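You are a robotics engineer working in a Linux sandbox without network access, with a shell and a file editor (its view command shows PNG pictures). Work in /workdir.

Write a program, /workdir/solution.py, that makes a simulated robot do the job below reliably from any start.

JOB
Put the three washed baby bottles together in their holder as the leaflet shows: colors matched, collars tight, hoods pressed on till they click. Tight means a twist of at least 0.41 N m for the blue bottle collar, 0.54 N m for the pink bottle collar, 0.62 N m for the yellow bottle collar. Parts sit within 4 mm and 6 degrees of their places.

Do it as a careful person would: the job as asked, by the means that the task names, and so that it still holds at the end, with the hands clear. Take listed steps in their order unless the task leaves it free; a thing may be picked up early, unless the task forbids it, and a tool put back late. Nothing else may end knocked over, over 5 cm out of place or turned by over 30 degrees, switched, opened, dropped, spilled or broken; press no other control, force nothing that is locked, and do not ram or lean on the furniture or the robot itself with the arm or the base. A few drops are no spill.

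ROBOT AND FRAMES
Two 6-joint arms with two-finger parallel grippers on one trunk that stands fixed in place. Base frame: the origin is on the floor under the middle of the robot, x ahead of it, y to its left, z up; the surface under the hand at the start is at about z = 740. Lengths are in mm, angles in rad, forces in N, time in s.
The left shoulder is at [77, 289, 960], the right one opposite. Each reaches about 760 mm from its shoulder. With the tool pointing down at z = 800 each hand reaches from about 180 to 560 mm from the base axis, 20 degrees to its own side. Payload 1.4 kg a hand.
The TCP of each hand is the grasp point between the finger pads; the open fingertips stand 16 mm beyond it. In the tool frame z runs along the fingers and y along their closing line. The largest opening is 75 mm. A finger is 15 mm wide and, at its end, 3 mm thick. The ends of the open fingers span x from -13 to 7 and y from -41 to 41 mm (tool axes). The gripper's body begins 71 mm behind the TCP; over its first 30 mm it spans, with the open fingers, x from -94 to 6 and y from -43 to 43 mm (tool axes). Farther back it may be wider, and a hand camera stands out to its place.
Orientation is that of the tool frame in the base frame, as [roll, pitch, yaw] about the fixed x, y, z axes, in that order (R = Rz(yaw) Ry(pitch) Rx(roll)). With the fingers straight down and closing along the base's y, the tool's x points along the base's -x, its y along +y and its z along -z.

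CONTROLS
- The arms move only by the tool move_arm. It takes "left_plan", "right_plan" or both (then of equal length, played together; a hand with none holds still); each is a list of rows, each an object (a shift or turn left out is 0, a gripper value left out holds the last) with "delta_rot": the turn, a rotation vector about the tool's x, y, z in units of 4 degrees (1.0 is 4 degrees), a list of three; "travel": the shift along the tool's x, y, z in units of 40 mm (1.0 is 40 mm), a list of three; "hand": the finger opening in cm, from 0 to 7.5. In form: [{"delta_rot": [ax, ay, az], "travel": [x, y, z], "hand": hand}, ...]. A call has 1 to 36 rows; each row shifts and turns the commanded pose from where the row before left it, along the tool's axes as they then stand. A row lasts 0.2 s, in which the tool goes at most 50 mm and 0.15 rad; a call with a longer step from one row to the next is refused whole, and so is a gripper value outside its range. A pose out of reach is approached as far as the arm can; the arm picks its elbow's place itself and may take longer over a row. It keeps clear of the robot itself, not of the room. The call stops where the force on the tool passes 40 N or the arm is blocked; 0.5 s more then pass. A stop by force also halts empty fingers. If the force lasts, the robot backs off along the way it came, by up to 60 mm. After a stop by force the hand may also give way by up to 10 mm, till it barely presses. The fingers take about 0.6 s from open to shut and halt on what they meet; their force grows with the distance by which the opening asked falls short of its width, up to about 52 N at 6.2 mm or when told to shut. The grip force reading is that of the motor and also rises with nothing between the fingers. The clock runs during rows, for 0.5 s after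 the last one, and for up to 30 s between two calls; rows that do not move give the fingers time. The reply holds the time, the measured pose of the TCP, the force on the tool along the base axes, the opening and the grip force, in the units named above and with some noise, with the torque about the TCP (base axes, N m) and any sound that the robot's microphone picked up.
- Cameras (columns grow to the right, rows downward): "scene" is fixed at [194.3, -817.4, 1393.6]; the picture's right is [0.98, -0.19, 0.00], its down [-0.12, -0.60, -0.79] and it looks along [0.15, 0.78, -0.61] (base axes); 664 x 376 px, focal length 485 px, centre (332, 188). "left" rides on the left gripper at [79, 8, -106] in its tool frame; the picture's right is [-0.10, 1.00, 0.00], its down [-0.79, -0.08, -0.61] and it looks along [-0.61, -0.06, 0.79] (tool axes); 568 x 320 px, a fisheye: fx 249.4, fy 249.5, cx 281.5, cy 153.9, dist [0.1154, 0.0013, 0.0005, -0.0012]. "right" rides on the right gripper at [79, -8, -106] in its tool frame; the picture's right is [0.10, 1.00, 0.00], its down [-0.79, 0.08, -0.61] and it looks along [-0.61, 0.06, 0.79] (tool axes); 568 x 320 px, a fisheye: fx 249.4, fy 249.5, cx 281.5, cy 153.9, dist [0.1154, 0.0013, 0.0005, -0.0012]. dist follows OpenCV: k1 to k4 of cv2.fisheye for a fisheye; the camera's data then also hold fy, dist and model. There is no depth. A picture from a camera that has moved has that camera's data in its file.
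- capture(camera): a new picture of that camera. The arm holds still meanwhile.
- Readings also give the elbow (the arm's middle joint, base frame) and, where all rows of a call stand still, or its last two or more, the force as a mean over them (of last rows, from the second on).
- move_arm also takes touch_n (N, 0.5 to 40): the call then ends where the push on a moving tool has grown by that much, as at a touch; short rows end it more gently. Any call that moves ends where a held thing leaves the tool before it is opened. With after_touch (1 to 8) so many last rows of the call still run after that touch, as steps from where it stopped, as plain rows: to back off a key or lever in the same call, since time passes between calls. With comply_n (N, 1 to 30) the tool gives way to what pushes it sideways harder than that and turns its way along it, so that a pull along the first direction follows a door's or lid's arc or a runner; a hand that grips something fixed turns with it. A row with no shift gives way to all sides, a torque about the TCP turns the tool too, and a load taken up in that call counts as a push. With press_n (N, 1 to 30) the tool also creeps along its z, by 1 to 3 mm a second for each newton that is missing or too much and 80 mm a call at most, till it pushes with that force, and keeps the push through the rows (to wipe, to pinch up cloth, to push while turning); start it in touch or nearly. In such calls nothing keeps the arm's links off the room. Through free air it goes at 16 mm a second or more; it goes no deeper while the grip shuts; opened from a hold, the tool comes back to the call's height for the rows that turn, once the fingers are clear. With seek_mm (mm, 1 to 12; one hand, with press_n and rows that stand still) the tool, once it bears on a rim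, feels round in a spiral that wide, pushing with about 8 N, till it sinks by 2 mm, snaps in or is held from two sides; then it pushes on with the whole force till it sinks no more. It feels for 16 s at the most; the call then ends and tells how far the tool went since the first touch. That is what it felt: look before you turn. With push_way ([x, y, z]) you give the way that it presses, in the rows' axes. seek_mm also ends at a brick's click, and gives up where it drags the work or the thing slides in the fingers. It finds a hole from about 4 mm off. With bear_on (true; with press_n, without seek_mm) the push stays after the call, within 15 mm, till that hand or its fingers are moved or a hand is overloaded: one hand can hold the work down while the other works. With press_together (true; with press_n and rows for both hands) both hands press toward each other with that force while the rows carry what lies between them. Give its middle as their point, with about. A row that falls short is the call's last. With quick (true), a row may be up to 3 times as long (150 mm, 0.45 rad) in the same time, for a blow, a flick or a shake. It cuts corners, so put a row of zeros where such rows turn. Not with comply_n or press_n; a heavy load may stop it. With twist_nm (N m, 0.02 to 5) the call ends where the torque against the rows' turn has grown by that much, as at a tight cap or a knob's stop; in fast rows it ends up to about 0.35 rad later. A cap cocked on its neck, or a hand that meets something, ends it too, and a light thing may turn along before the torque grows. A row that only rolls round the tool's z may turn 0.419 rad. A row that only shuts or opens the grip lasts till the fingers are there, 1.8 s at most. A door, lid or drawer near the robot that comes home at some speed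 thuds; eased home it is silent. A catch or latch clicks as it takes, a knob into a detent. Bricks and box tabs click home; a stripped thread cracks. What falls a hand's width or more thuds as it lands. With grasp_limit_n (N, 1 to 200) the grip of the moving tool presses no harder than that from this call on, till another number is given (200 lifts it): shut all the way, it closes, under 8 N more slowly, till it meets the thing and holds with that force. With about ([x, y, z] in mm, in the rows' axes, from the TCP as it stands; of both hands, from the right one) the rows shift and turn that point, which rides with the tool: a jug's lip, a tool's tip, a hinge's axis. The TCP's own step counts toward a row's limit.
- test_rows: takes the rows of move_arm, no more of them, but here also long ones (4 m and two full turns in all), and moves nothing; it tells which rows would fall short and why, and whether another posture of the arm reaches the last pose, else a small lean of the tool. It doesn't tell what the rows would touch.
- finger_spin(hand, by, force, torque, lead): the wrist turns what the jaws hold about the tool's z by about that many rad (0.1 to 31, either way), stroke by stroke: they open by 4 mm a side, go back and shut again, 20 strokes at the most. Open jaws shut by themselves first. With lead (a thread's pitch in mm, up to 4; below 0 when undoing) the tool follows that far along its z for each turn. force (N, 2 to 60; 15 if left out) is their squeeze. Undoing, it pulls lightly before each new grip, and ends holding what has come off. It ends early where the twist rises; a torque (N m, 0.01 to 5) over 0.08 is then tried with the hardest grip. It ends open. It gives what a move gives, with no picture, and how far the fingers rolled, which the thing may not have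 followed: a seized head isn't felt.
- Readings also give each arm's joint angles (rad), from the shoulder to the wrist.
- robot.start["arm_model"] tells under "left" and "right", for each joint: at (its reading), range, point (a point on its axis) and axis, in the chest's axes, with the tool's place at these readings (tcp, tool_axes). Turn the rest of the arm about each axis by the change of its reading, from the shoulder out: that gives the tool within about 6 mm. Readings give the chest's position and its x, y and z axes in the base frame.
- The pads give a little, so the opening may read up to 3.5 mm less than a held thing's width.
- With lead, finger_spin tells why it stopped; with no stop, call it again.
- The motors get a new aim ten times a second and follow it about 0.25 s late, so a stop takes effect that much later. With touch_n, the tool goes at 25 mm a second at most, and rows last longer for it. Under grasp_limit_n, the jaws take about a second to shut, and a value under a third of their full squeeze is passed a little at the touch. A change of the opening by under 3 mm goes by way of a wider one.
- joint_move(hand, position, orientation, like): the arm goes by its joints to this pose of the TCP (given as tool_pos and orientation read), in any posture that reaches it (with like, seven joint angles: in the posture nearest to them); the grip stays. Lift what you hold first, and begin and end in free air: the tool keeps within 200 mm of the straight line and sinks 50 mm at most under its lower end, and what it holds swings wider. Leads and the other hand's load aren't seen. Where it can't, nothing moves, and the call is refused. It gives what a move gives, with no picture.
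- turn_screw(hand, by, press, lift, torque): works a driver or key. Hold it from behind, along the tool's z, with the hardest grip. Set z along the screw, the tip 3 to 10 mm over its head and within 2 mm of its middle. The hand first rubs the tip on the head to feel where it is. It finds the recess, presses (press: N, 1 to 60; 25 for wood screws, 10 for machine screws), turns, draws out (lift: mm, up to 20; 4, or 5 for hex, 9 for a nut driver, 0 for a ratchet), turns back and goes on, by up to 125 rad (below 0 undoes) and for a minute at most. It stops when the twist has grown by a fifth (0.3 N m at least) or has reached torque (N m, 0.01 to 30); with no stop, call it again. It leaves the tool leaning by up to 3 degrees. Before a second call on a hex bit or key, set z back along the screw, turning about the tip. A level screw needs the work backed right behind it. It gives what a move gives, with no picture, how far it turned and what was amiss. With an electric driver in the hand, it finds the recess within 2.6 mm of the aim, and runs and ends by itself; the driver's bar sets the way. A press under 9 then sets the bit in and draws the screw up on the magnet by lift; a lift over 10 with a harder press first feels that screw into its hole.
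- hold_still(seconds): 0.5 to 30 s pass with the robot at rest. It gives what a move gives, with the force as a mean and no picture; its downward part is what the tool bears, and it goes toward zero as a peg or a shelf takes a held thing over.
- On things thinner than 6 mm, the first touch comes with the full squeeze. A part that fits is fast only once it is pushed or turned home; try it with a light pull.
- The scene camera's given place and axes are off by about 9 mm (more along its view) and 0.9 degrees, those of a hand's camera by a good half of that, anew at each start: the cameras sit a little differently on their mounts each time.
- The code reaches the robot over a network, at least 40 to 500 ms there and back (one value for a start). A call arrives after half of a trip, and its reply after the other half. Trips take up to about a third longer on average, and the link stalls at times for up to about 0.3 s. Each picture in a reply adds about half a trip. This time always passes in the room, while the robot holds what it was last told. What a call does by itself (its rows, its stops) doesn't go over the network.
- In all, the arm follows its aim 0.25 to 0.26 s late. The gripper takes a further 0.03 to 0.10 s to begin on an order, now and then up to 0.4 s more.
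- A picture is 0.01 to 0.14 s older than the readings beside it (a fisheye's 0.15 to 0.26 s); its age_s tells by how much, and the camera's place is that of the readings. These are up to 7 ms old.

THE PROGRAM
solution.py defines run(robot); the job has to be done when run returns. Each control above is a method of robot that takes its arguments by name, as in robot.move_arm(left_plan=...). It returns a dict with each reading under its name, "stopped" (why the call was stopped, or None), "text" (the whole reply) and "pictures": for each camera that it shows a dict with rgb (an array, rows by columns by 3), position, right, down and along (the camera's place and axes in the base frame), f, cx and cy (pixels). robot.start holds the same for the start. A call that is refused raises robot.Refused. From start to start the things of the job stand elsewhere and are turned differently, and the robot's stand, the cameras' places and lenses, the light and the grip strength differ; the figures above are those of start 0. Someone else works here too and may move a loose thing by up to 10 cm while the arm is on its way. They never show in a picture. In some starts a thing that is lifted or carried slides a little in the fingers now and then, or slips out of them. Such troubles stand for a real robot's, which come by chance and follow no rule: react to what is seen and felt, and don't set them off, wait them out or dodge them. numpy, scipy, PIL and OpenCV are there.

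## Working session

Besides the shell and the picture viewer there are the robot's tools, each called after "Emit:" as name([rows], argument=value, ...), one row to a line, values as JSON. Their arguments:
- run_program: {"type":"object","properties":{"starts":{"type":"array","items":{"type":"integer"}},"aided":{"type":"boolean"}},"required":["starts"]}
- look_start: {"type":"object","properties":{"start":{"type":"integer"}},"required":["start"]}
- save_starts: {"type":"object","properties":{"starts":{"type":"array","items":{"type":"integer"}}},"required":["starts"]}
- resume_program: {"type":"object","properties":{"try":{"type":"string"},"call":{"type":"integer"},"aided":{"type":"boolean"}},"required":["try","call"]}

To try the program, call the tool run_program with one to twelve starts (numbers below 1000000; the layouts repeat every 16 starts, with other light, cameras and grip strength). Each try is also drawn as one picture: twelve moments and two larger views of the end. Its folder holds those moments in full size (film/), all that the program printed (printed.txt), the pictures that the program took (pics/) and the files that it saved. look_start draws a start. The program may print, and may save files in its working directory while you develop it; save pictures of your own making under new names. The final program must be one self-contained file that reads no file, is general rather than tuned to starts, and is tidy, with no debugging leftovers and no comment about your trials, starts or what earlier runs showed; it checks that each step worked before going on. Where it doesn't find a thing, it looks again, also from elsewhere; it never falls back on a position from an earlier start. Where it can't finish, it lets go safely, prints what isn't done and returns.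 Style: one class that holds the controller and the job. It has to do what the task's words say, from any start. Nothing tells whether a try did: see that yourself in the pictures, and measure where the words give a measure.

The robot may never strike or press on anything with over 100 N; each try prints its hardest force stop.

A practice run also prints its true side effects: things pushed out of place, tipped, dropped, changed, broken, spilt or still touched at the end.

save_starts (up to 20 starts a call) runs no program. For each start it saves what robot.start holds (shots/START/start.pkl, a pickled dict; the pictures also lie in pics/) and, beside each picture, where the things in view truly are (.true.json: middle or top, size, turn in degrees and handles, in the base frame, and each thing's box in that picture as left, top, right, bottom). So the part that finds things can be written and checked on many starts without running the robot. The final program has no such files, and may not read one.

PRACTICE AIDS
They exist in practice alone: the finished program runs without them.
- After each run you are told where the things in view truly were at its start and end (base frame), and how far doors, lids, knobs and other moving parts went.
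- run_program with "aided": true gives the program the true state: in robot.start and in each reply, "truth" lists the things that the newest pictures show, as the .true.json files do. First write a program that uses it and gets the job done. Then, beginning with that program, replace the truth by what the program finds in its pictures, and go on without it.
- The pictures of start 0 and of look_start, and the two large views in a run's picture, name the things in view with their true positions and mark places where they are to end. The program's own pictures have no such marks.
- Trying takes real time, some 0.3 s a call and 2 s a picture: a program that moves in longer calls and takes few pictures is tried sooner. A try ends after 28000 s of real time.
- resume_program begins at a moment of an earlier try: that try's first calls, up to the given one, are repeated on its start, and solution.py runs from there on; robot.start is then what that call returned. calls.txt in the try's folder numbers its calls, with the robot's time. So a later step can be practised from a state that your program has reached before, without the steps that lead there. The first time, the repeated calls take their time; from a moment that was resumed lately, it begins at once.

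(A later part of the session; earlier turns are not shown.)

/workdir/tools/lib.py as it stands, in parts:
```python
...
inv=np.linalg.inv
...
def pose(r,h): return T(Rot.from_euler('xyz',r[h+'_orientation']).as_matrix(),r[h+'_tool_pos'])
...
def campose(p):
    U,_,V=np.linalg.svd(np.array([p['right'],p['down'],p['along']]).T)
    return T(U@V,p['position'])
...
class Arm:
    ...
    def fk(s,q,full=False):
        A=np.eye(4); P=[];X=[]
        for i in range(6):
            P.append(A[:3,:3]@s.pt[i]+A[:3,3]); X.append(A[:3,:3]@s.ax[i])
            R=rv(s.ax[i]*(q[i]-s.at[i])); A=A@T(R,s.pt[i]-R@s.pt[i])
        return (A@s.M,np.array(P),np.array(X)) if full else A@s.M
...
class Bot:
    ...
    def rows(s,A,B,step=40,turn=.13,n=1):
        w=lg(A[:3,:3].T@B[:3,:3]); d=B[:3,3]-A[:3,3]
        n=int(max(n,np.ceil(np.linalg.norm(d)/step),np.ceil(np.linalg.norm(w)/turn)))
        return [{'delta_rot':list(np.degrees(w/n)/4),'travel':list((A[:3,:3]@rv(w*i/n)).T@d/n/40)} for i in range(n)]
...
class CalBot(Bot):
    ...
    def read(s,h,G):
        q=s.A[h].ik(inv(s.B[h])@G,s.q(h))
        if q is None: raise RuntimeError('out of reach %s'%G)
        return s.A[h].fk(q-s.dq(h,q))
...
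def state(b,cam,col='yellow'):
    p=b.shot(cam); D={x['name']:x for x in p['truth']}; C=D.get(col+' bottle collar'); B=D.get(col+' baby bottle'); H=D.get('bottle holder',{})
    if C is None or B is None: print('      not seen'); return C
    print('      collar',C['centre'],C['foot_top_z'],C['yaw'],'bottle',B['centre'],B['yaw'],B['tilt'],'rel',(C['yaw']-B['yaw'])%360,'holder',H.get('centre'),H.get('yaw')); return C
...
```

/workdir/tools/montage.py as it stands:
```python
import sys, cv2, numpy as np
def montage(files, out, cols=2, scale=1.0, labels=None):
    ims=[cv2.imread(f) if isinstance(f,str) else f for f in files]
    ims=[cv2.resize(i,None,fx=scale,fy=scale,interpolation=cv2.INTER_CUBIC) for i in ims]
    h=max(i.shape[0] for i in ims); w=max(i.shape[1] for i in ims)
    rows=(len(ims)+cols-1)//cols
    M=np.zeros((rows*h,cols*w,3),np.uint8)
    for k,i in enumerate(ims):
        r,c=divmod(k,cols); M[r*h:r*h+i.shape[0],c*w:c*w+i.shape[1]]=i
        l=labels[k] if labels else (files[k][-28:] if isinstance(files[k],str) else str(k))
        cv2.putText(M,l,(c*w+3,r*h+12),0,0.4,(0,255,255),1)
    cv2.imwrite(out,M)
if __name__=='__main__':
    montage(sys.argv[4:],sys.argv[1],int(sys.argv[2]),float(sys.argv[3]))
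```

```bash
cd /workdir; cat tools/fit.py; cat tools/ba.py; cat tools/shots.py; cat solution.py
```

```text
import sys; sys.path.insert(0,'/workdir/tools')
from lib import *
from scipy.ndimage import map_coordinates, gaussian_filter1d
PROF={
 'collar':[(20,0),(24.2,0),(24.2,13),(21,13),(21,20),(14,20),(14,18),(20,18)],
 'hood':[(0,0),(23.5,0),(24,22),(23,36),(16,44),(8,47.3),(0,48)],
 'bottle':[(0,0),(26,0),(26,78),(23,85),(17,93),(17,105),(15,105),(15,93),(0,93)],
 'vent':[(0,0),(3.5,0),(3.5,63),(17,63),(17,65.5),(9,65.5),(9,75),(0,75)],
 'nipple':[(0,0),(17,0),(17,2.5),(13.5,2.5),(13,12),(11,18),(4.5,24),(4.5,27),(5.3,32),(4,37),(0,37)],
 'cup':[(0,0),(31,0),(31,36),(27.5,36),(27.5,4),(0,4)],
}
RINGS={'bottle':[(26.05,55),(26.05,70)]}
def outline(prof,eye,rings=(),step=3.,crease=True):
    """edge points of a solid of revolution seen from eye (its own frame): points, tangents, outward normals, profile index, kind"""
    V=np.array(prof,float); D=np.roll(V,-1,0)-V; L=np.linalg.norm(D,axis=1); N=np.c_[D[:,1],-D[:,0]]/L[:,None]
    rho=np.hypot(*eye[:2]); pc=np.arctan2(eye[1],eye[0]); out=[]
    for k,(r,z) in enumerate(V):
        if r>0:
            n=int(2*np.pi*r/step)+4; a=(np.arange(n)+.5)*2*np.pi/n
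            f=[N[j,0]*(rho*np.cos(a)-r)+N[j,1]*(eye[2]-z)>0 for j in(k-1,k)]
            convex=D[k-1,0]*D[k,1]-D[k-1,1]*D[k,0]>0
            sil=(f[0]^f[1])&convex; cr=f[0]&f[1]&(N[k-1]@N[k]<.6)&crease; m=N[k-1]+N[k]
            out+=[(r,z,x,0,0,*m,k,0,int(c)) for x,s,c in zip(a,sil,cr) if s or c]
        if abs(N[k,0])>1e-6 and r+V[(k+1)%len(V),0]>0 and N[k,0]>0:
            c=(N[k,0]*r+N[k,1]*(z-eye[2]))/(N[k,0]*rho)
            if abs(c)<1:
                n=int(L[k]/step*np.sqrt(1-c*c)+.7)
                out+=[(*(V[k]+D[k]*t),s*np.arccos(c),*D[k]/L[k],*N[k],k,t,0) for t in (np.arange(n)+.5)/max(n,1) for s in(1,-1)]
    for j,(r,z) in enumerate(rings):
        out+=[(r,z,x,0,0,0,1,-1-j,0,2) for x in np.arange(-1.5,1.51,step/r) if rho*np.cos(x)>r*1.6]
    o=np.array(out); c,s=np.cos(o[:,2]+pc),np.sin(o[:,2]+pc); lift=lambda r,z:np.c_[r*c,r*s,z]
    P=lift(o[:,0],o[:,1]); t=lift(o[:,3],o[:,4]); circ=(o[:,3]==0)&(o[:,4]==0); t[circ]=np.c_[-s,c,0*s][circ]
    ok=~hidden(prof,P+.35*unit(lift(o[:,5],o[:,6])),eye)
    return P[ok],t[ok],lift(o[:,5],o[:,6])[ok],o[ok,7].astype(int),o[ok,8],o[ok,9].astype(int),np.c_[c,s][ok]
_lut={}
def hidden(prof,P,eye):
    key=tuple(map(tuple,prof))
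    if key not in _lut:
        m=np.zeros((480,160),np.uint8); cv2.fillPoly(m,[np.int32(np.array(prof)*4*16+[0,64])],1,8,4); _lut[key]=m
    X=P[:,None]+unit(eye-P)[:,None]*np.r_[1:10:1.,10:110:2.5][:,None]
    return _lut[key][np.clip(np.rint(X[...,2]*4+4).astype(int),0,479),np.minimum(np.rint(np.hypot(X[...,0],X[...,1])*4).astype(int),159)].any(1)
def prep(p):
    if 'im' not in p: p['im']=np.sqrt(p['rgb'].astype(np.float32)/255)
    return p['im']
def edges(p,uv,n,w):
    s=np.arange(-w-2,w+2.1,.5); t=np.c_[-n[:,1],n[:,0]]
    G=(uv[:,None]+n[:,None]*s[:,None]); im=prep(p)
    v=sum(cv2.remap(im,*np.moveaxis((G+k*t[:,None]).astype(np.float32),-1,0),cv2.INTER_LINEAR,borderMode=cv2.BORDER_REPLICATE) for k in(-1,0,1))/3
    g=gaussian_filter1d(v,1.2,axis=1,order=1)*2; l=g.mean(2,keepdims=True); g=np.sqrt(l[...,0]**2+6*((g-l)**2).sum(2))
    pk=np.zeros_like(g); pk[:,4:-4]=g[:,4:-4]*(g[:,4:-4]>=g[:,3:-5])*(g[:,4:-4]>g[:,5:-3])
    i=np.clip((np.sqrt(pk)*np.exp(-.5*(s/w)**2)).argmax(1),1,len(s)-2); a=np.arange(len(i)); y0,y1,y2=g[a,i-1],g[a,i],g[a,i+1]
    return s[i]+.25*(y0-y2)/np.minimum(y0-2*y1+y2,-1e-6),pk[a,i]
def measure(p,C,kind,pos,w,prof=None,rings=None,mask=None,crease=False):
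    prof=PROF[kind] if prof is None else prof
    P,t,m,k,fr,ty,cs=outline(prof,C[:3,3]-pos,RINGS.get(kind,()) if rings is None else rings,crease=crease); P=P+pos
    uv=project(p,C,P); d=unit(project(p,C,P+.1*t)-uv); n=np.c_[d[:,1],-d[:,0]]
    n*=np.sign(((project(p,C,P+.1*m)-uv)*n).sum(1))[:,None]
    ok=(uv>4).all(1)&(uv<[563,315]).all(1)&((P-C[:3,3])@C[:3,2]>20)
    if mask is not None: ok[ok]=mask[uv[ok,1].astype(int),uv[ok,0].astype(int)]>0
    if ok.sum()<8: return None
    P,uv,n=P[ok],uv[ok],n[ok]; r,g=edges(p,uv,n,w)
    Jp=np.stack([((project(p,C,P+.1*e)-uv)*n).sum(1)*10 for e in np.eye(3)],1)
    return dict(r=r,g=g,J=Jp,uv=uv,n=n,k=k[ok],fr=fr[ok],ty=ty[ok],cs=cs[ok],P=P)
def fitpos(views,kind,pos,sig=(20,20,20),ws=(8,6,4,3,2,2),**kw):
    p0=np.array(pos,float); pos=p0.copy()
    for w in ws:
        M=[m for p,C,mask in views for m in [measure(p,C,kind,pos,w,mask=mask,**kw)] if m]
        if not M: return pos,0,0
        r,g,Jp=[np.concatenate([m[a] for m in M]) for a in('r','g','J')]; d=np.zeros(3); S=np.diag(1/np.square(sig))
        for it in range(5):
            W=np.minimum(g/.02,1)/(1+((r-Jp@d)/(w/4))**2)
            d=np.linalg.solve(Jp.T@(Jp*W[:,None])+S,Jp.T@(r*W)+S@(p0-pos))
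        pos+=d
    return pos,len(r),np.mean((abs(r-Jp@d)<.7)&(g>.01))
def things(no):
    out=[]
    for t in truth(no):
        k=[k for k in('collar','hood','baby','vent','nipple','holder') if k in t['name']][0]; p=np.array([*t['centre'][:2],t['foot_top_z'][0]])
        if k=='holder':
            a=np.radians(t['yaw']); out+=[('cup',p+j*88*np.array([np.cos(a),np.sin(a),0]),'cup') for j in(-1,0,1)]
        else: out.append(('bottle' if k=='baby' else k,p,t['name']))
    return out
import sys; sys.path.insert(0,'/workdir/tools')
from lib import *
import scipy.sparse as sp, scipy.sparse.linalg as spl
def feats(p,mask):
    g=cv2.cvtColor(p['rgb'],cv2.COLOR_RGB2GRAY)
    k,d=cv2.SIFT_create(1500,3,0.02,10,1.6,enable_precise_upscale=True).detectAndCompute(g,mask)
    d=np.sqrt(d/d.sum(1,keepdims=True))
    return np.array([x.pt for x in k]),d.astype(np.float32)
def gmask(shots):
    g=np.array([cv2.cvtColor(p['rgb'],cv2.COLOR_RGB2GRAY) for p in shots])
    m=(np.percentile(g,85,axis=0)<85).astype(np.uint8)
    return (1-cv2.dilate(m,np.ones((11,11))))*255
def tracks(S):
    M={h:gmask([p for p in S if p['cam']==h]) for h in set(p['cam'] for p in S)}
    F=[feats(p,M[p['cam']]) for p in S]; C=[campose(p) for p in S]; R=[rays(p,f[0]) for p,f in zip(S,F)]
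    off=np.cumsum([0]+[len(f[0]) for f in F]); par=list(range(off[-1])); mem={}
    def find(a):
        while par[a]!=a: par[a]=par[par[a]]; a=par[a]
        return a
    E=[]
    for i in range(len(S)):
        for j in range(i):
            sim=F[i][1]@F[j][1].T
            a=sim.argmax(1); s2=np.partition(sim,-2,axis=1)[:,-2:]; d=np.sqrt(np.maximum(2-2*s2,0))
            ii=np.nonzero((d[:,1]<.75*d[:,0])&(sim.argmax(0)[a]==np.arange(len(a))))[0]; jj=a[ii]
            if len(ii)<15: continue
            u=R[i][ii]@C[i][:3,:3].T; v=R[j][jj]@C[j][:3,:3].T; t=C[i][:3,3]-C[j][:3,3]
            if np.linalg.norm(t)>50:
                ok=abs((unit(np.cross(u,t))*v).sum(1))<.13; ii=ii[ok]; jj=jj[ok]
            ok=(R[i][ii,2]>.35)&(R[j][jj,2]>.35); ii=ii[ok]; jj=jj[ok]
            if len(ii)<15: continue
            _,m=cv2.findEssentialMat(R[i][ii,:2]/R[i][ii,2:],R[j][jj,:2]/R[j][jj,2:],np.eye(3),cv2.RANSAC,.999,.004)
            if m is None or m.sum()<15: continue
            m=m.ravel()>0
            E+=[(d[x,1],off[i]+x,off[j]+y,i,j) for x,y in zip(ii[m],jj[m])]
    for _,a,b,i,j in sorted(E):
        ra,rb=find(a),find(b)
        if ra==rb: continue
        ma=mem.get(ra,{i:a}); mb=mem.get(rb,{j:b})
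        if set(ma)&set(mb): continue
        par[ra]=rb; mb.update(ma); mem[rb]=mb; mem.pop(ra,None)
    ci=[];pi=[];ry=[];uv=[];n=0
    for m in mem.values():
        if len(m)<4: continue
        cs=np.array([C[i][:3,3] for i in m])
        if np.ptp(cs,axis=0).max()<60: continue
        for i,a in m.items(): ci.append(i); pi.append(n); ry.append(R[i][a-off[i]]); uv.append(F[i][0][a-off[i]])
        n+=1
    return np.array(ci),np.array(pi),np.array(ry),np.array(uv)
def skew(v):
    z=np.zeros(len(v)); return np.stack([z,-v[:,2],v[:,1],v[:,2],z,-v[:,0],-v[:,1],v[:,0],z],1).reshape(-1,3,3)
def triang(C,ci,pi,ry):
    d=np.einsum('nij,nj->ni',C[ci,:3,:3],ry); A=np.eye(3)-d[:,:,None]*d[:,None]
    H=np.zeros((pi.max()+1,3,3)); g=np.zeros((pi.max()+1,3)); np.add.at(H,pi,A); np.add.at(g,pi,np.einsum('nij,nj->ni',A,C[ci,:3,3]))
    return np.linalg.solve(H+1e-6*np.eye(3),g[...,None])[...,0]
def ba(C0,ci,pi,ry):
    C=C0.copy(); X=triang(C,ci,pi,ry); n=len(C); m=len(X)
    e1=unit(np.cross(ry,[0,1,0])); B=np.stack([e1,np.cross(ry,e1)],1)*250
    for it,sc in enumerate([20,20,10,10,5,5,3,2,2,1,1,.7,.7,.5,.5,.5,.5,.5]):
        if it in(3,6): X=triang(C,ci,pi,ry)
        R=C[ci,:3,:3]; Y=np.einsum('nji,nj->ni',R,X[pi]-C[ci,:3,3]); d=np.linalg.norm(Y,axis=1); u=Y/d[:,None]
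        r=np.einsum('nij,nj->ni',B,u); e=np.linalg.norm(r,axis=1); w=np.sqrt(1/(1+(e/sc)**2))*((u*ry).sum(1)>0)*(d>60)
        G=B@(np.eye(3)-u[:,:,None]*u[:,None])/d[:,None,None]*w[:,None,None]
        Jx=G@R.transpose(0,2,1); Jc=np.concatenate([-Jx,G@skew(Y)],2); N=len(ci)
        rows=np.arange(2*N).reshape(N,2,1)
        A=sp.csr_matrix((Jc.ravel(),(np.broadcast_to(rows,Jc.shape).ravel(),np.broadcast_to(ci[:,None,None]*6+np.arange(6),Jc.shape).ravel())),(2*N,6*n))
        P=sp.csr_matrix((Jx.ravel(),(np.broadcast_to(rows,Jx.shape).ravel(),np.broadcast_to(pi[:,None,None]*3+np.arange(3),Jx.shape).ravel())),(2*N,3*m))
        V=np.zeros((m,3,3)); np.add.at(V,pi,Jx.transpose(0,2,1)@Jx); Vi=sp.block_diag(inv(V+1e-5*np.eye(3)),format='csr')
        rr=(r*w[:,None]).ravel(); W=A.T@P
        pw=np.tile([1/30]*3+[1/.2]*3,n)**2
        pr=np.concatenate([np.r_[c[:3,3]-c0[:3,3],lg(c0[:3,:3].T@c[:3,:3])] for c,c0 in zip(C,C0)])
        H=(A.T@A-W@Vi@W.T).toarray()+np.diag(pw); g=A.T@rr-W@(Vi@(P.T@rr))+pw*pr
        dc=-np.linalg.solve(H,g); X=X-(Vi@(P.T@rr+W.T@dc)).reshape(-1,3)
        for k,x in enumerate(dc.reshape(-1,6)): C[k,:3,3]+=x[:3]; C[k,:3,:3]=C[k,:3,:3]@rv(x[3:])
    print('obs',len(e),'pts',m,'median',np.median(e),'inl',(e<1.5).mean())
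    return C,X,e
if __name__=='__main__':
    d=sys.argv[1]; D=pickle.load(open(d+'/log.pkl','rb'))
    S=[p for p in D['shots'] if p['cam']!='scene' and p['tag']!='hand']
    ci,pi,ry,uv=tracks(S); C0=np.array([campose(p) for p in S])
    C,X,e=ba(C0,ci,pi,ry)
    print(np.bincount(ci,e<1.5).astype(int))
    pickle.dump(dict(S=S,C=C,X=X,e=e,ci=ci,pi=pi,ry=ry,uv=uv,start=D['start']),open(d+'/ba.pkl','wb'))
import sys; sys.path.insert(0,'/workdir/tools')
from lib import *
from montage import montage
D=pickle.load(open(sys.argv[1]+'/log.pkl','rb')); cols=int(sys.argv[2]); sc=float(sys.argv[3])
S=D['shots']; I=eval(sys.argv[4]) if len(sys.argv)>4 else range(len(S))
crop=eval(sys.argv[5]) if len(sys.argv)>5 else None
f=lambda p:(p['rgb'] if crop is None or p['cam']=='scene' else p['rgb'][crop[1]:crop[3],crop[0]:crop[2]])[...,::-1] if p['cam']=='scene' else (p['rgb'] if crop is None else p['rgb'][crop[1]:crop[3],crop[0]:crop[2]])[::-1,::-1,::-1]
montage([np.ascontiguousarray(f(S[i])) for i in I],'view/a.png',cols,sc,['%d %s'%(i,S[i]['tag']) for i in I])
print([(i,p['cam'][0]+':'+p['tag']) for i,p in enumerate(S)])
import sys; sys.path.insert(0,'/workdir/tools')
from lib import *
def run(robot):
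    b=Dev(robot,0); h='right'; o='left'; t=.5; N='yellow bottle hood'
    def both(a,w):
        k={}
        for x,s in((h,-1),(o,1)):
            G=spin(b.cmd[x],w,s*a); k[x+'_plan']=b.rows(b.cmd[x],G,n=3)+Z*2; b.cmd[x]=G
        r=b.call('move_arm',**k); print(a,'Mz',r[h+'_moment'][2],r[o+'_moment'][2],[l for l in r['text'].split('\n') if not l.startswith(('left','right','chest','time_s','truth'))]); state(b,o)
        return (r[h+'_moment'][2]-r[o+'_moment'][2])/2
    try:
        C=state(b,h); c=np.array(C['centre'][:2])
        G=down([*c,C['foot_top_z'][0]+13],b.az(h,c),t); b.to(h,G,fine=3,turn=.14); b.hand(h,0); G=b.true(h)
        b.to(h,up(G,60),step=10)
        w=[370,0]; b.to(h,up(G,130),down([*w,997],1.3,t),fine=3); b.say(h,'centre'); C=state(b,h); w=np.array(C['centre'][:2])
        b.to(o,down([w[0]-30,w[1]+110,960],-1.3,1.3),fine=1)
        b.to(o,down([*w,935],-1.3,1.3),step=15,fine=3); b.hand(o,0); state(b,o)
        while both(.04,w)<1.15: pass
        for i in range(4): b.call('hold_still',seconds=2); both(0,w)
        for i in range(12): both(-.04,w)
        for i in range(14):
            if both(.04,w)>1.15: break
        while both(-.04,w)>.2: pass
        b.hand(o,75); b.to(o,down([w[0]-60,w[1]+130,960],-1.1,1.3),down([300,300,1000],0,.5))
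        b.to(h,up(G,130),up(G,45),fine=3); B=b.thing('yellow baby',c,h); G[:2,3]+=c-B['centre'][:2]
        b.to(h,up(G,36),fine=3); b.thing('yellow baby',c,h); b.to(h,G,step=6); b.say(h,'down'); state(b,h); b.go(h,up(b.cmd[h],-5)); b.hand(h,65); b.go(h,up(b.cmd[h],70)); C=state(b,h); c=np.array(C['centre'][:2])
        b.pick(h,N,[359,-77],762,70,t)
        G=b.hover(h,N,c,853,935,t)
        for d in (45,20,10): b.to(h,up(G,d),step=10,fine=3); b.say(h,'at %d'%d); b.thing(N,c,h)
        b.to(h,up(G,3),step=3); b.say(h,'at 3'); b.thing(N,c,h); K=b.cmd[h].copy()
        for F in (5,10,15,20,25,30,35):
            r=b.go(h,loaded(b,h,K,[0,0,-F,0,0,0]),step=5,rest=3); b.say(h,'F %d'%F); b.thing(N,c,h)
            if 'click' in r['text']: break
        b.go(h,K,step=8); b.say(h,'unload'); b.hand(h,65); b.go(h,up(b.cmd[h],70)); b.thing(N,c,h); state(b,h)
    finally: b.save()
```

View /workdir/runs/016_start7/pics/000_scene.png

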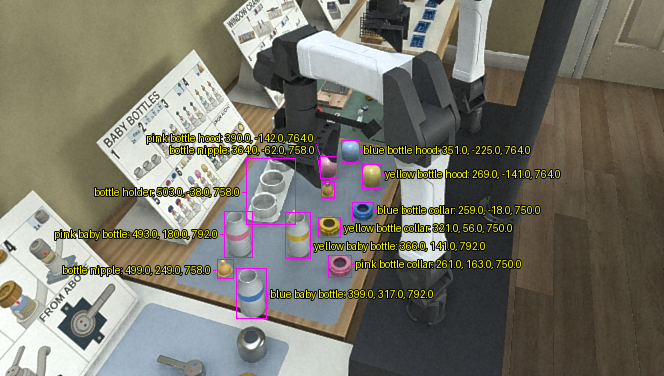

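```bash
cd /workdir; python -c "
import sys; sys.path.insert(0,'tools')
from lib import *
np.set_printoptions(precision=4)
for no in (0,5):
  st=pickle.load(open(f'shots/{no}/start.pkl','rb'))
  print(st['chest position'],st['chest axes'])
  for h in ('left','right'):
    a=Arm(st,h); M,P,X=a.fk(np.zeros(6),True)
    print(h); print(np.c_[P,X,a.rng]); print(M); print(a.at, np.array(st[h+'_joint angles'])[J]); print(pose(st,h)-a.fk(np.array(st[h+'_joint angles'])[J]))
print(st['pictures']['left'].keys()); print(st['text'])
"; python tools/shots.py runs/015_start0 3 1 "[0,1,2,30,-7,-2]" | tail -1 | cut -c1-300
```

```text
[0.0, -0.1, 960.1] [[1.0, 0.0, 0.0], [0.0, 1.0, 0.0], [0.0, 0.0, 1.0]]
left
[[  60.      299.9     919.2       0.        0.       -1.       -2.5831    3.0194]
 [  80.0024  299.8374  960.1       0.0001    1.        0.       -1.5359    2.0595]
 [  80.0013  299.8323 1224.0955    0.0001    1.       -0.        0.0349    3.0543]
 [  20.0347  299.8853 1469.0817    0.0001    1.       -0.       -1.5359    1.5359]
 [ -19.5119  299.9083 1543.0456   -1.        0.0002    0.        0.0349    3.1067]
 [  20.0204  264.5585 1543.0504    0.0002    1.        0.0001   -2.0595    2.0595]]
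[[   1.       -0.       -0.0002   63.9539]
 [  -0.0002   -0.0001   -1.      133.597 ]
 [   0.        1.       -0.0001 1543.0865]
 [   0.        0.        0.        1.    ]]
[0.5613 0.3101 1.5467 1.2781 1.5799 0.5609] [0.562 0.311 1.546 1.278 1.58  0.56 ]
[[-0.     -0.0025 -0.0004 -0.0518]
 [-0.0025  0.     -0.0006  0.5274]
 [ 0.0004 -0.0007 -0.      0.1051]
 [ 0.      0.      0.      0.    ]]
right
[[  60.     -300.1     919.2       0.        0.        1.       -2.5831    3.0194]
 [  79.9611 -300.0308  960.1      -0.0001    1.        0.       -1.5359    2.0595]
 [  79.9446 -300.117  1224.1412   -0.0001    1.        0.        0.0349    3.0543]
 [  19.9853 -300.1142 1469.2309   -0.0001    1.       -0.       -1.5359    1.5359]
 [ -19.4772 -300.1283 1543.1711    1.        0.0001    0.0001    0.0349    3.1067]
 [  20.0272 -264.8658 1543.1551   -0.0001    1.        0.       -2.0595    2.0595]]
[[   1.        0.0001   -0.0001   63.9758]
 [   0.0001    0.        1.     -133.841 ]
 [   0.0001   -1.        0.     1543.1673]
 [   0.        0.        0.        1.    ]]
[0.2342 0.1686 1.7239 1.2406 1.5626 0.2342] [0.234 0.169 1.724 1.241 1.562 0.234]
[[ 0.      0.0006  0.0015  0.4404]
 [ 0.0007 -0.      0.0002 -0.0954]
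 [-0.0015  0.0002  0.     -0.0924]
 [ 0.      0.      0.      0.    ]]
[0.0, 0.0, 959.8] [[1.0, 0.0, 0.0], [0.0, 1.0, 0.0], [0.0, 0.0, 1.0]]
left
[[  60.      300.      918.9       0.        0.       -1.       -2.5831    3.0194]
 [  80.0324  299.9557  959.8       0.        1.        0.       -1.5359    2.0595]
 [  79.9736  299.934  1223.7943    0.        1.        0.        0.0349    3.0543]
 [  20.0462  299.9886 1468.8411    0.        1.       -0.       -1.5359    1.5359]
 [ -19.4654  299.9891 1542.812    -1.        0.        0.        0.0349    3.1067]
 [  20.0555  264.6547 1542.8407    0.        1.       -0.0001   -2.0595    2.0595]]
[[   1.       -0.       -0.       64.0748]
 [  -0.        0.0001   -1.      133.7227]
 [   0.        1.        0.0001 1542.8496]
 [   0.        0.        0.        1.    ]]
[0.5262 0.2422 1.6335 1.2591 1.5624 0.522 ] [0.527 0.243 1.634 1.258 1.562 0.522]
[[-0.     -0.0015  0.0007  0.1661]
 [-0.0015  0.      0.0003  0.4103]
 [-0.0007  0.0003 -0.      0.5569]
 [ 0.      0.      0.      0.    ]]
right
[[  60.     -300.      918.9       0.        0.        1.       -2.5831    3.0194]
 [  79.9699 -299.9508  959.8      -0.0001    1.        0.       -1.5359    2.0595]
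 [  79.9579 -299.9454 1223.7689   -0.0001    1.        0.        0.0349    3.0543]
 [  19.9288 -299.9537 1468.7828   -0.0001    1.        0.       -1.5359    1.5359]
 [ -19.6    -299.9566 1542.7815    1.        0.0001    0.0001    0.0349    3.1067]
 [  19.8845 -264.6519 1542.8013   -0.0001    1.       -0.0001   -2.0595    2.0595]]
[[   1.        0.0001   -0.0001   63.9445]
 [   0.0001   -0.0001    1.     -133.7279]
 [   0.0001   -1.       -0.0001 1542.8476]
 [   0.        0.        0.        1.    ]]
[-0.5154  0.1056  1.8055  1.2381  1.5766 -0.5151] [-0.515  0.105  1.805  1.237  1.576 -0.515]
[[ 0.     -0.0003 -0.0019 -0.3683]
 [-0.0003  0.      0.0002  0.237 ]
 [ 0.0019  0.0002  0.     -0.2969]
 [ 0.      0.      0.      0.    ]]
dict_keys(['position', 'right', 'down', 'along', 'f', 'cx', 'cy', 'fy', 'dist', 'model', 'age_s', 'rgb'])
time_s: 0.0
left_tool_pos: [306.5, 130.0, 959.6]
left_orientation: [-3.131, 0.002, 3.138]
left_contact_force: [-0.5, 0.2, -0.2]
left_moment: [-0.04, 0.01, -0.02]
left_gripper_width: 75.0
left_finger_force: 0.0
left_joint angles: [0.527, 0.243, 0.0, 1.634, 1.258, 1.562, 0.522]
left_elbow: [131.9, 257.8, 1216.1]
right_tool_pos: [274.0, -447.0, 957.2]
right_orientation: [-3.14, -0.009, 3.142]
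right_contact_force: [0.4, 0.1, -0.8]
right_moment: [0.02, -0.02, 0.01]
right_gripper_width: 75.0
right_finger_force: 0.0
right_joint angles: [-0.515, 0.105, 0.0, 1.805, 1.237, 1.576, -0.515]
right_elbow: [102.0, -324.0, 1222.8]
chest position: [0.0, 0.0, 959.8]
chest axes: [[1.0, 0.0, 0.0], [0.0, 1.0, 0.0], [0.0, 0.0, 1.0]]
[(0, 'r:'), (1, 'r:'), (2, 'l:'), (3, 'l:'), (4, 'l:'), (5, 'l:'), (6, 'l:'), (7, 'l:'), (8, 'l:'), (9, 'l:'), (10, 'l:'), (11, 'l:'), (12, 'l:'), (13, 'l:'), (14, 'l:'), (15, 'l:'), (16, 'l:'), (17, 'l:'), (18, 'l:'), (19, 'l:'), (20, 'l:'), (21, 'l:'), (22, 'l:'), (23, 'l:'), (24, 'l:'), (25, 'l:'
```

View /workdir/view/a.png

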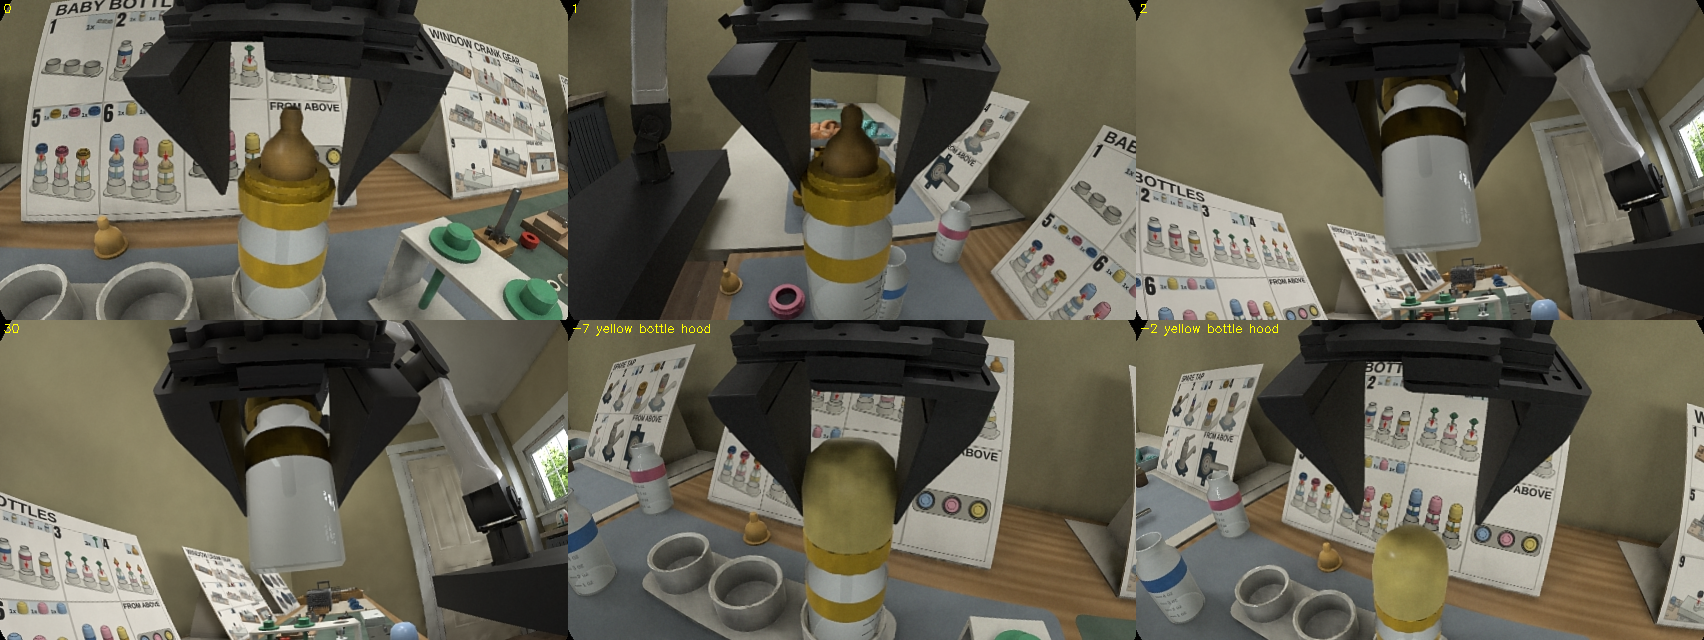

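```bash
mkdir -p /workdir/src; cd /workdir
cat > src/a_head.py <<'E'
"""Puts three baby bottles together in their holder, guided by the two hand cameras.

Lengths are in mm and angles in rad. A pose is a 4 x 4 matrix in the table's frame; a part's pose
has its origin at the middle of its foot and its z along the part's axis.
"""
from itertools import combinations, permutations, product
from types import SimpleNamespace

import cv2
import numpy as np
from numpy.linalg import inv, norm
from scipy.ndimage import gaussian_filter1d
from scipy.spatial.transform import Rotation

HANDS = ("left", "right")
SIDE = {"left": 1, "right": -1}
OTHER = {"left": "right", "right": "left"}
JOINTS = [0, 1, 3, 4, 5, 6]
EX, EY, EZ = np.eye(3)
TABLE = 740.0

STIFFNESS = np.array([80.0, 80, 80, 10, 10, 10])
FRICTION_LAG = np.radians([0.25, 0.6, 0.6, 0.55, 0.45, 0.35])

#CONSTANTS


def unit(v):
    v = np.asarray(v, float)
    return v / (norm(v, axis=-1, keepdims=True) + 1e-12)


def rot(vector):
    return Rotation.from_rotvec(vector).as_matrix()


def rotvec(matrix):
    return Rotation.from_matrix(matrix).as_rotvec()


def frame(axes, origin):
    pose = np.eye(4)
    pose[:3, :3], pose[:3, 3] = axes, origin
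    return pose


def apply(pose, points):
    return np.asarray(points, float) @ pose[:3, :3].T + pose[:3, 3]


def shifted(pose, by):
    return frame(pose[:3, :3], pose[:3, 3] + by)


def turned(pose, vector, about):
    axes = rot(vector)
    return frame(axes, about - axes @ about) @ pose


def hand_pose(position, heading, tilt):
    """Fingers down, closing line level, the tips leaning by tilt toward heading."""
    return frame(rot(heading * EZ) @ rot(-tilt * EY) @ np.diag([-1.0, 1, -1]), position)


def between(a, b, step=25.0, turn=0.1):
    """Evenly spaced poses after a, up to and including b."""
    shift, spin = b[:3, 3] - a[:3, 3], rotvec(b[:3, :3] @ a[:3, :3].T)
    count = int(max(1, np.ceil(norm(shift) / step), np.ceil(norm(spin) / turn)))
    return [frame(rot(spin * s) @ a[:3, :3], a[:3, 3] + shift * s) for s in np.arange(1, count + 1) / count]


#HELPERS
E
cat > src/b_kin.py <<'E'
    # ---------------------------------------------------------------- kinematics

    def make_arm(self, hand):
        """The arm's geometry with all joints at zero, and its state."""
        model, chest = self.reading["arm_model"][hand], np.array(self.reading["chest position"])
        pose, points, axes = np.eye(4), [], []
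        for j in JOINTS:
            points.append(apply(pose, chest + model["point"][j]))
            axes.append(np.round(pose[:3, :3] @ model["axis"][j]))
            pose = pose @ turned(np.eye(4), -model["at"][j] * unit(model["axis"][j]), chest + model["point"][j])
        zero = pose @ frame(np.transpose(model["tool_axes"]), chest + model["tcp"])
        zero[:3, :3] = np.round(zero[:3, :3])
        points = np.array(points)
        points[:, 1] = points[0, 1]
        points[4] = points[5] = points[3] + (zero[2, 3] - points[3, 2]) * EZ
        return SimpleNamespace(
            name=hand, side=SIDE[hand], points=points, axes=np.array(axes), zero=zero,
            limits=np.array(model["range"])[JOINTS], wrist=apply(inv(zero), points[5]))

    @staticmethod
    def chain(arm, q):
        """The tool's pose at joint angles q, and a point and the direction of each joint's axis."""
        axes, origin, points, lines = np.eye(3), np.zeros(3), [], []
        for point, line, turn in zip(arm.points, arm.axes, rot(arm.axes * q[:, None])):
            points.append(origin + axes @ point)
            lines.append(axes @ line)
            axes = axes @ turn
            origin = points[-1] - axes @ point
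        return frame(axes, origin) @ arm.zero, np.array(points), np.array(lines)

    @staticmethod
    def joints(arm, pose, margin=0.0):
        """Joint angles that give the pose, elbow up; None if it isn't within margin of the arm's limits."""
        wrist = apply(pose, arm.wrist) - arm.points[0]
        heading = np.arctan2(wrist[1], wrist[0])
        out = np.array([np.cos(heading), np.sin(heading), 0])
        x, z = pose[:3, 0], pose[:3, 2]
        pitch = np.arctan2(z @ out, z[2]) % (2 * np.pi)
        swing = np.arccos(np.clip(-arm.side * (z[1] * out[0] - z[0] * out[1]), -1, 1))
        level = out * np.cos(pitch) - EZ * np.sin(pitch)
        roll = arm.side * np.arctan2(pose[:3, 1] @ level, x @ level)
        shoulder, upper, fore, last = (complex(d[2], d[0]) for d in np.diff(arm.points[:5], axis=0))
        span = complex(wrist[2], wrist @ out) - shoulder - last * np.exp(1j * pitch)
        cosine = (abs(span) ** 2 - abs(upper) ** 2 - abs(fore) ** 2) / (2 * abs(upper) * abs(fore))
        if abs(cosine) > np.cos(4 * margin):
            return None
        elbow = np.arccos(cosine) - np.angle(fore / upper)
        lift = np.angle(span / (upper + fore * np.exp(1j * elbow)))
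        q = np.array([-arm.side * heading, lift, elbow, pitch - lift - elbow, swing, roll])
        return q if np.all((q > arm.limits[:, 0] + margin) & (q < arm.limits[:, 1] - margin)) else None

E
cat > /tmp/t.py <<'E'
import sys; sys.path.insert(0,'/workdir/tools')
import lib, pickle, time
exec(open('/workdir/src/a_head.py').read()+'class A:\n'+open('/workdir/src/b_kin.py').read())
D=pickle.load(open('/workdir/runs/004_start0/log.pkl','rb'))
a=A(); a.reading=D['start']; np.set_printoptions(precision=4,suppress=True)
for h in HANDS:
    arm=a.make_arm(h); print(arm.points,arm.axes,arm.wrist); E=[];F=[];G=[]
    t=time.time()
    for n,k,r in D['log']:
        if h+'_tool_pos' in r:
            P=lib.pose(r,h); q=a.joints(arm,P); q0=np.array(r[h+'_joint angles'])[JOINTS]; E.append(q-q0); M=a.chain(arm,q)[0]; F.append(abs(M-P).max())
    print(np.mean(E,0),np.std(E,0),max(F),(time.time()-t)/len(E))
    for p in D['shots']:
        if p['cam']==h:
            M=inv(lib.pose(p['read'],h))@lib.campose(p); G.append(np.r_[M[:3,3],rotvec(M[:3,:3])])
    print(np.median(G,0),np.median(abs(G-np.median(G,0)),0)*1.48)
print({k:v for k,v in D['shots'][3].items() if k not in('rgb','read','truth')})
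E
python /tmp/t.py
```

```text
[[  60.      299.9     919.2   ]
 [  80.0024  299.9     960.1   ]
 [  80.0013  299.9    1224.0955]
 [  20.0347  299.9    1469.0817]
 [  20.0347  299.9    1543.0865]
 [  20.0347  299.9    1543.0865]] [[ 0.  0. -1.]
 [ 0.  1.  0.]
 [ 0.  1. -0.]
 [ 0.  1. -0.]
 [-1.  0.  0.]
 [ 0.  1.  0.]] [ -43.9192    0.     -166.303 ]
[-0.0001 -0.0004  0.      0.     -0.0005 -0.0001] [0.0006 0.0011 0.0014 0.0012 0.0009 0.0008] 9.094947017729282e-13 0.00046154532102074953
[  78.6569    8.4795 -106.112    -0.4967   -0.5472    1.601 ] [0.2593 0.5935 0.2039 0.0006 0.0007 0.0004]
[[  60.     -300.1     919.2   ]
 [  79.9611 -300.1     960.1   ]
 [  79.9446 -300.1    1224.1412]
 [  19.9853 -300.1    1469.2309]
 [  19.9853 -300.1    1543.1673]
 [  19.9853 -300.1    1543.1673]] [[ 0.  0.  1.]
 [-0.  1.  0.]
 [-0.  1.  0.]
 [-0.  1.  0.]
 [ 1.  0.  0.]
 [-0.  1.  0.]] [ -43.9905    0.     -166.259 ]
[-0.0006 -0.0004  0.0015 -0.0015 -0.0006  0.0003] [0.0012 0.001  0.0015 0.0013 0.0011 0.0008] 6.821210263296962e-13 0.0003056785847881053
[  80.1592   -7.3693 -105.7161   -0.5337   -0.4835    1.415 ] [0.2608 0.411  0.2432 0.0008 0.0006 0.0005]
{'position': array([ 227.2,  321.8, 1030. ]), 'right': array([ 0.782 ,  0.6234, -0.0035]), 'down': array([ 0.2393, -0.295 ,  0.925 ]), 'along': array([ 0.5756, -0.7242, -0.3799]), 'f': 249.4, 'cx': 281.5, 'cy': 153.9, 'fy': 249.5, 'dist': array([ 0.1154,  0.0013,  0.0005, -0.0012]), 'model': 'fisheye', 'age_s': 0.191, 'cam': 'left', 'tag': '', 'cmd': array([[ -0.6031,   0.7353,   0.3092, 301.7727],
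       [  0.6173,   0.6757,  -0.403 , 224.2432],
       [ -0.5053,  -0.0522,  -0.8614, 976.7451],
       [  0.    ,   0.    ,   0.    ,   1.    ]])}
```

```bash
cd /workdir; cat > solution.py <<'E'
import sys; sys.path.insert(0,'/workdir/tools')
import lib, pickle
exec(open('/workdir/src/a_head.py').read()+'class A:\n'+open('/workdir/src/b_kin.py').read())
def run(robot):
    a=A(); a.reading=robot.start; arms={h:a.make_arm(h) for h in HANDS}
    cmd={h:lib.pose(robot.start,h) for h in HANDS}; L=[]
    def go(Q,rest,tag):
        k={}
        G={h:a.chain(arms[h],Q[h])[0] for h in HANDS}
        n=max(len(between(cmd[h],G[h],40,.13)) for h in HANDS)
        for h in HANDS: k[h+'_plan']=lib.Bot.rows(None,cmd[h],G[h],n=n)+lib.Z*rest; cmd[h]=G[h]
        r=robot.move_arm(**k); rec(r,Q,tag)
    def rec(r,Q,tag): L.append((tag,r['time_s'],{h:Q[h].copy() for h in HANDS},{h:a.joints(arms[h],lib.pose(r,h)) for h in HANDS},{h:r[h+'_contact_force'] for h in HANDS}))
    rng=np.random.default_rng(0)
    for p,t in(((560,200,930),.5),((330,230,930),.5)):
        Q0={h:a.joints(arms[h],hand_pose(np.array(p)*[1,SIDE[h],1],-.2*SIDE[h],t)) for h in HANDS}
        go(Q0,0,'far'); Q={h:Q0[h].copy() for h in HANDS}
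        for i in range(3): rec(robot.hold_still(seconds=.5),Q,'hold')
        for i in range(50):
            for h in HANDS:
                Q[h]=Q[h]+rng.normal(size=6)*rng.choice([.002,.006,.015])-.15*(Q[h]-Q0[h])
            go(Q,0,'step')
            if i%5==0:
                for j in range(2): rec(robot.hold_still(seconds=.5),Q,'hold')
        rec(robot.hold_still(seconds=5),Q,'hold')
    pickle.dump(L,open('fr.pkl','wb'))
E
```

```text
(no output)
```

Emit:
run_program(starts=[0,5])

```text
start 0: the program ran to its end; ended at 157 s after 150 calls; force stops 0; side effects: none; picture: runs/017_start0/film.png
truly, at the start (base frame, mm): bottle holder middle [501.0, -95.0, 758.0], turned -89.0 degrees; blue baby bottle middle [439.0, 88.0, 792.0], turned -38.0 degrees; bottle vent middle [370.0, -307.0, 789.0], turned -80.0 degrees; bottle nipple middle [220.0, 149.0, 758.0], turned 20.0 degrees; pink baby bottle middle [583.0, 171.0, 792.0], turned -73.0 degrees; bottle vent middle [427.0, -298.0, 789.0], turned -80.0 degrees; bottle nipple middle [597.0, -29.0, 758.0], turned 174.0 degrees; yellow baby bottle middle [342.0, -176.0, 792.0], turned 7.0 degrees; bottle vent middle [484.0, -288.0, 789.0], turned -80.0 degrees; bottle nipple middle [363.0, -389.0, 758.0], turned 122.0 degrees; blue bottle collar middle [268.0, -185.0, 750.0], turned -93.0 degrees; blue bottle hood middle [257.0, -358.0, 764.0], turned -27.0 degrees; pink bottle collar middle [308.0, 111.0, 750.0], turned -109.0 degrees; pink bottle hood middle [414.0, -114.0, 764.0], turned 4.0 degrees; yellow bottle collar middle [317.0, -15.0, 750.0], turned -86.0 degrees; yellow bottle hood middle [398.0, -20.0, 764.0], turned -25.0 degrees
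truly, at the end (base frame, mm): bottle holder middle [501.0, -95.0, 758.0], turned -89.0 degrees; blue baby bottle middle [439.0, 88.0, 792.0], turned -38.0 degrees; bottle vent middle [370.0, -307.0, 789.0], turned -80.0 degrees; bottle nipple middle [220.0, 149.0, 758.0], turned 20.0 degrees; pink baby bottle middle [583.0, 171.0, 792.0], turned -73.0 degrees; bottle vent middle [427.0, -298.0, 789.0], turned -80.0 degrees; bottle nipple middle [597.0, -29.0, 758.0], turned 174.0 degrees; yellow baby bottle middle [342.0, -176.0, 792.0], turned 7.0 degrees; bottle vent middle [484.0, -288.0, 789.0], turned -80.0 degrees; bottle nipple middle [363.0, -389.0, 758.0], turned 122.0 degrees; blue bottle collar middle [268.0, -185.0, 750.0], turned -93.0 degrees; blue bottle hood middle [257.0, -358.0, 764.0], turned -27.0 degrees; pink bottle collar middle [308.0, 111.0, 750.0], turned -109.0 degrees; pink bottle hood middle [414.0, -114.0, 764.0], turned 4.0 degrees; yellow bottle collar middle [317.0, -15.0, 750.0], turned -86.0 degrees; yellow bottle hood middle [398.0, -20.0, 764.0], turned -25.0 degrees

start 5: the program ran to its end; ended at 142 s after 150 calls; force stops 0; side effects: none; picture: runs/017_start5/film.png
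truly, at the start (base frame, mm): bottle holder middle [557.0, -4.0, 758.0], turned -85.0 degrees; blue baby bottle middle [399.0, 276.0, 792.0], turned 142.0 degrees; bottle vent middle [470.0, -251.0, 789.0], turned -88.0 degrees; bottle nipple middle [277.0, -12.0, 758.0], turned 4.0 degrees; pink baby bottle middle [634.0, 256.0, 792.0], turned -93.0 degrees; bottle vent middle [528.0, -250.0, 789.0], turned -88.0 degrees; bottle nipple middle [455.0, 62.0, 758.0], turned -2.0 degrees; yellow baby bottle middle [507.0, 260.0, 792.0], turned 18.0 degrees; bottle vent middle [586.0, -248.0, 789.0], turned -88.0 degrees; bottle nipple middle [534.0, 178.0, 758.0], turned -176.0 degrees; blue bottle collar middle [396.0, -26.0, 750.0], turned -90.0 degrees; blue bottle hood middle [372.0, -238.0, 764.0], turned 100.0 degrees; pink bottle collar middle [441.0, 152.0, 750.0], turned -109.0 degrees; pink bottle hood middle [426.0, -101.0, 764.0], turned 40.0 degrees; yellow bottle collar middle [364.0, 186.0, 750.0], turned -71.0 degrees; yellow bottle hood middle [284.0, -137.0, 764.0], turned 93.0 degrees
truly, at the end (base frame, mm): bottle holder middle [557.0, -4.0, 758.0], turned -85.0 degrees; blue baby bottle middle [399.0, 276.0, 792.0], turned 142.0 degrees; bottle vent middle [470.0, -251.0, 789.0], turned -88.0 degrees; bottle nipple middle [277.0, -12.0, 758.0], turned 4.0 degrees; pink baby bottle middle [634.0, 256.0, 792.0], turned -93.0 degrees; bottle vent middle [528.0, -250.0, 789.0], turned -88.0 degrees; bottle nipple middle [455.0, 62.0, 758.0], turned -2.0 degrees; yellow baby bottle middle [507.0, 260.0, 792.0], turned 18.0 degrees; bottle vent middle [586.0, -248.0, 789.0], turned -88.0 degrees; bottle nipple middle [534.0, 178.0, 758.0],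 turned -176.0 degrees; blue bottle collar middle [396.0, -26.0, 750.0], turned -90.0 degrees; blue bottle hood middle [372.0, -238.0, 764.0], turned 100.0 degrees; pink bottle collar middle [441.0, 152.0, 750.0], turned -109.0 degrees; pink bottle hood middle [426.0, -101.0, 764.0], turned 40.0 degrees; yellow bottle collar middle [364.0, 186.0, 750.0], turned -71.0 degrees; yellow bottle hood middle [284.0, -137.0, 764.0], turned 93.0 degrees
```

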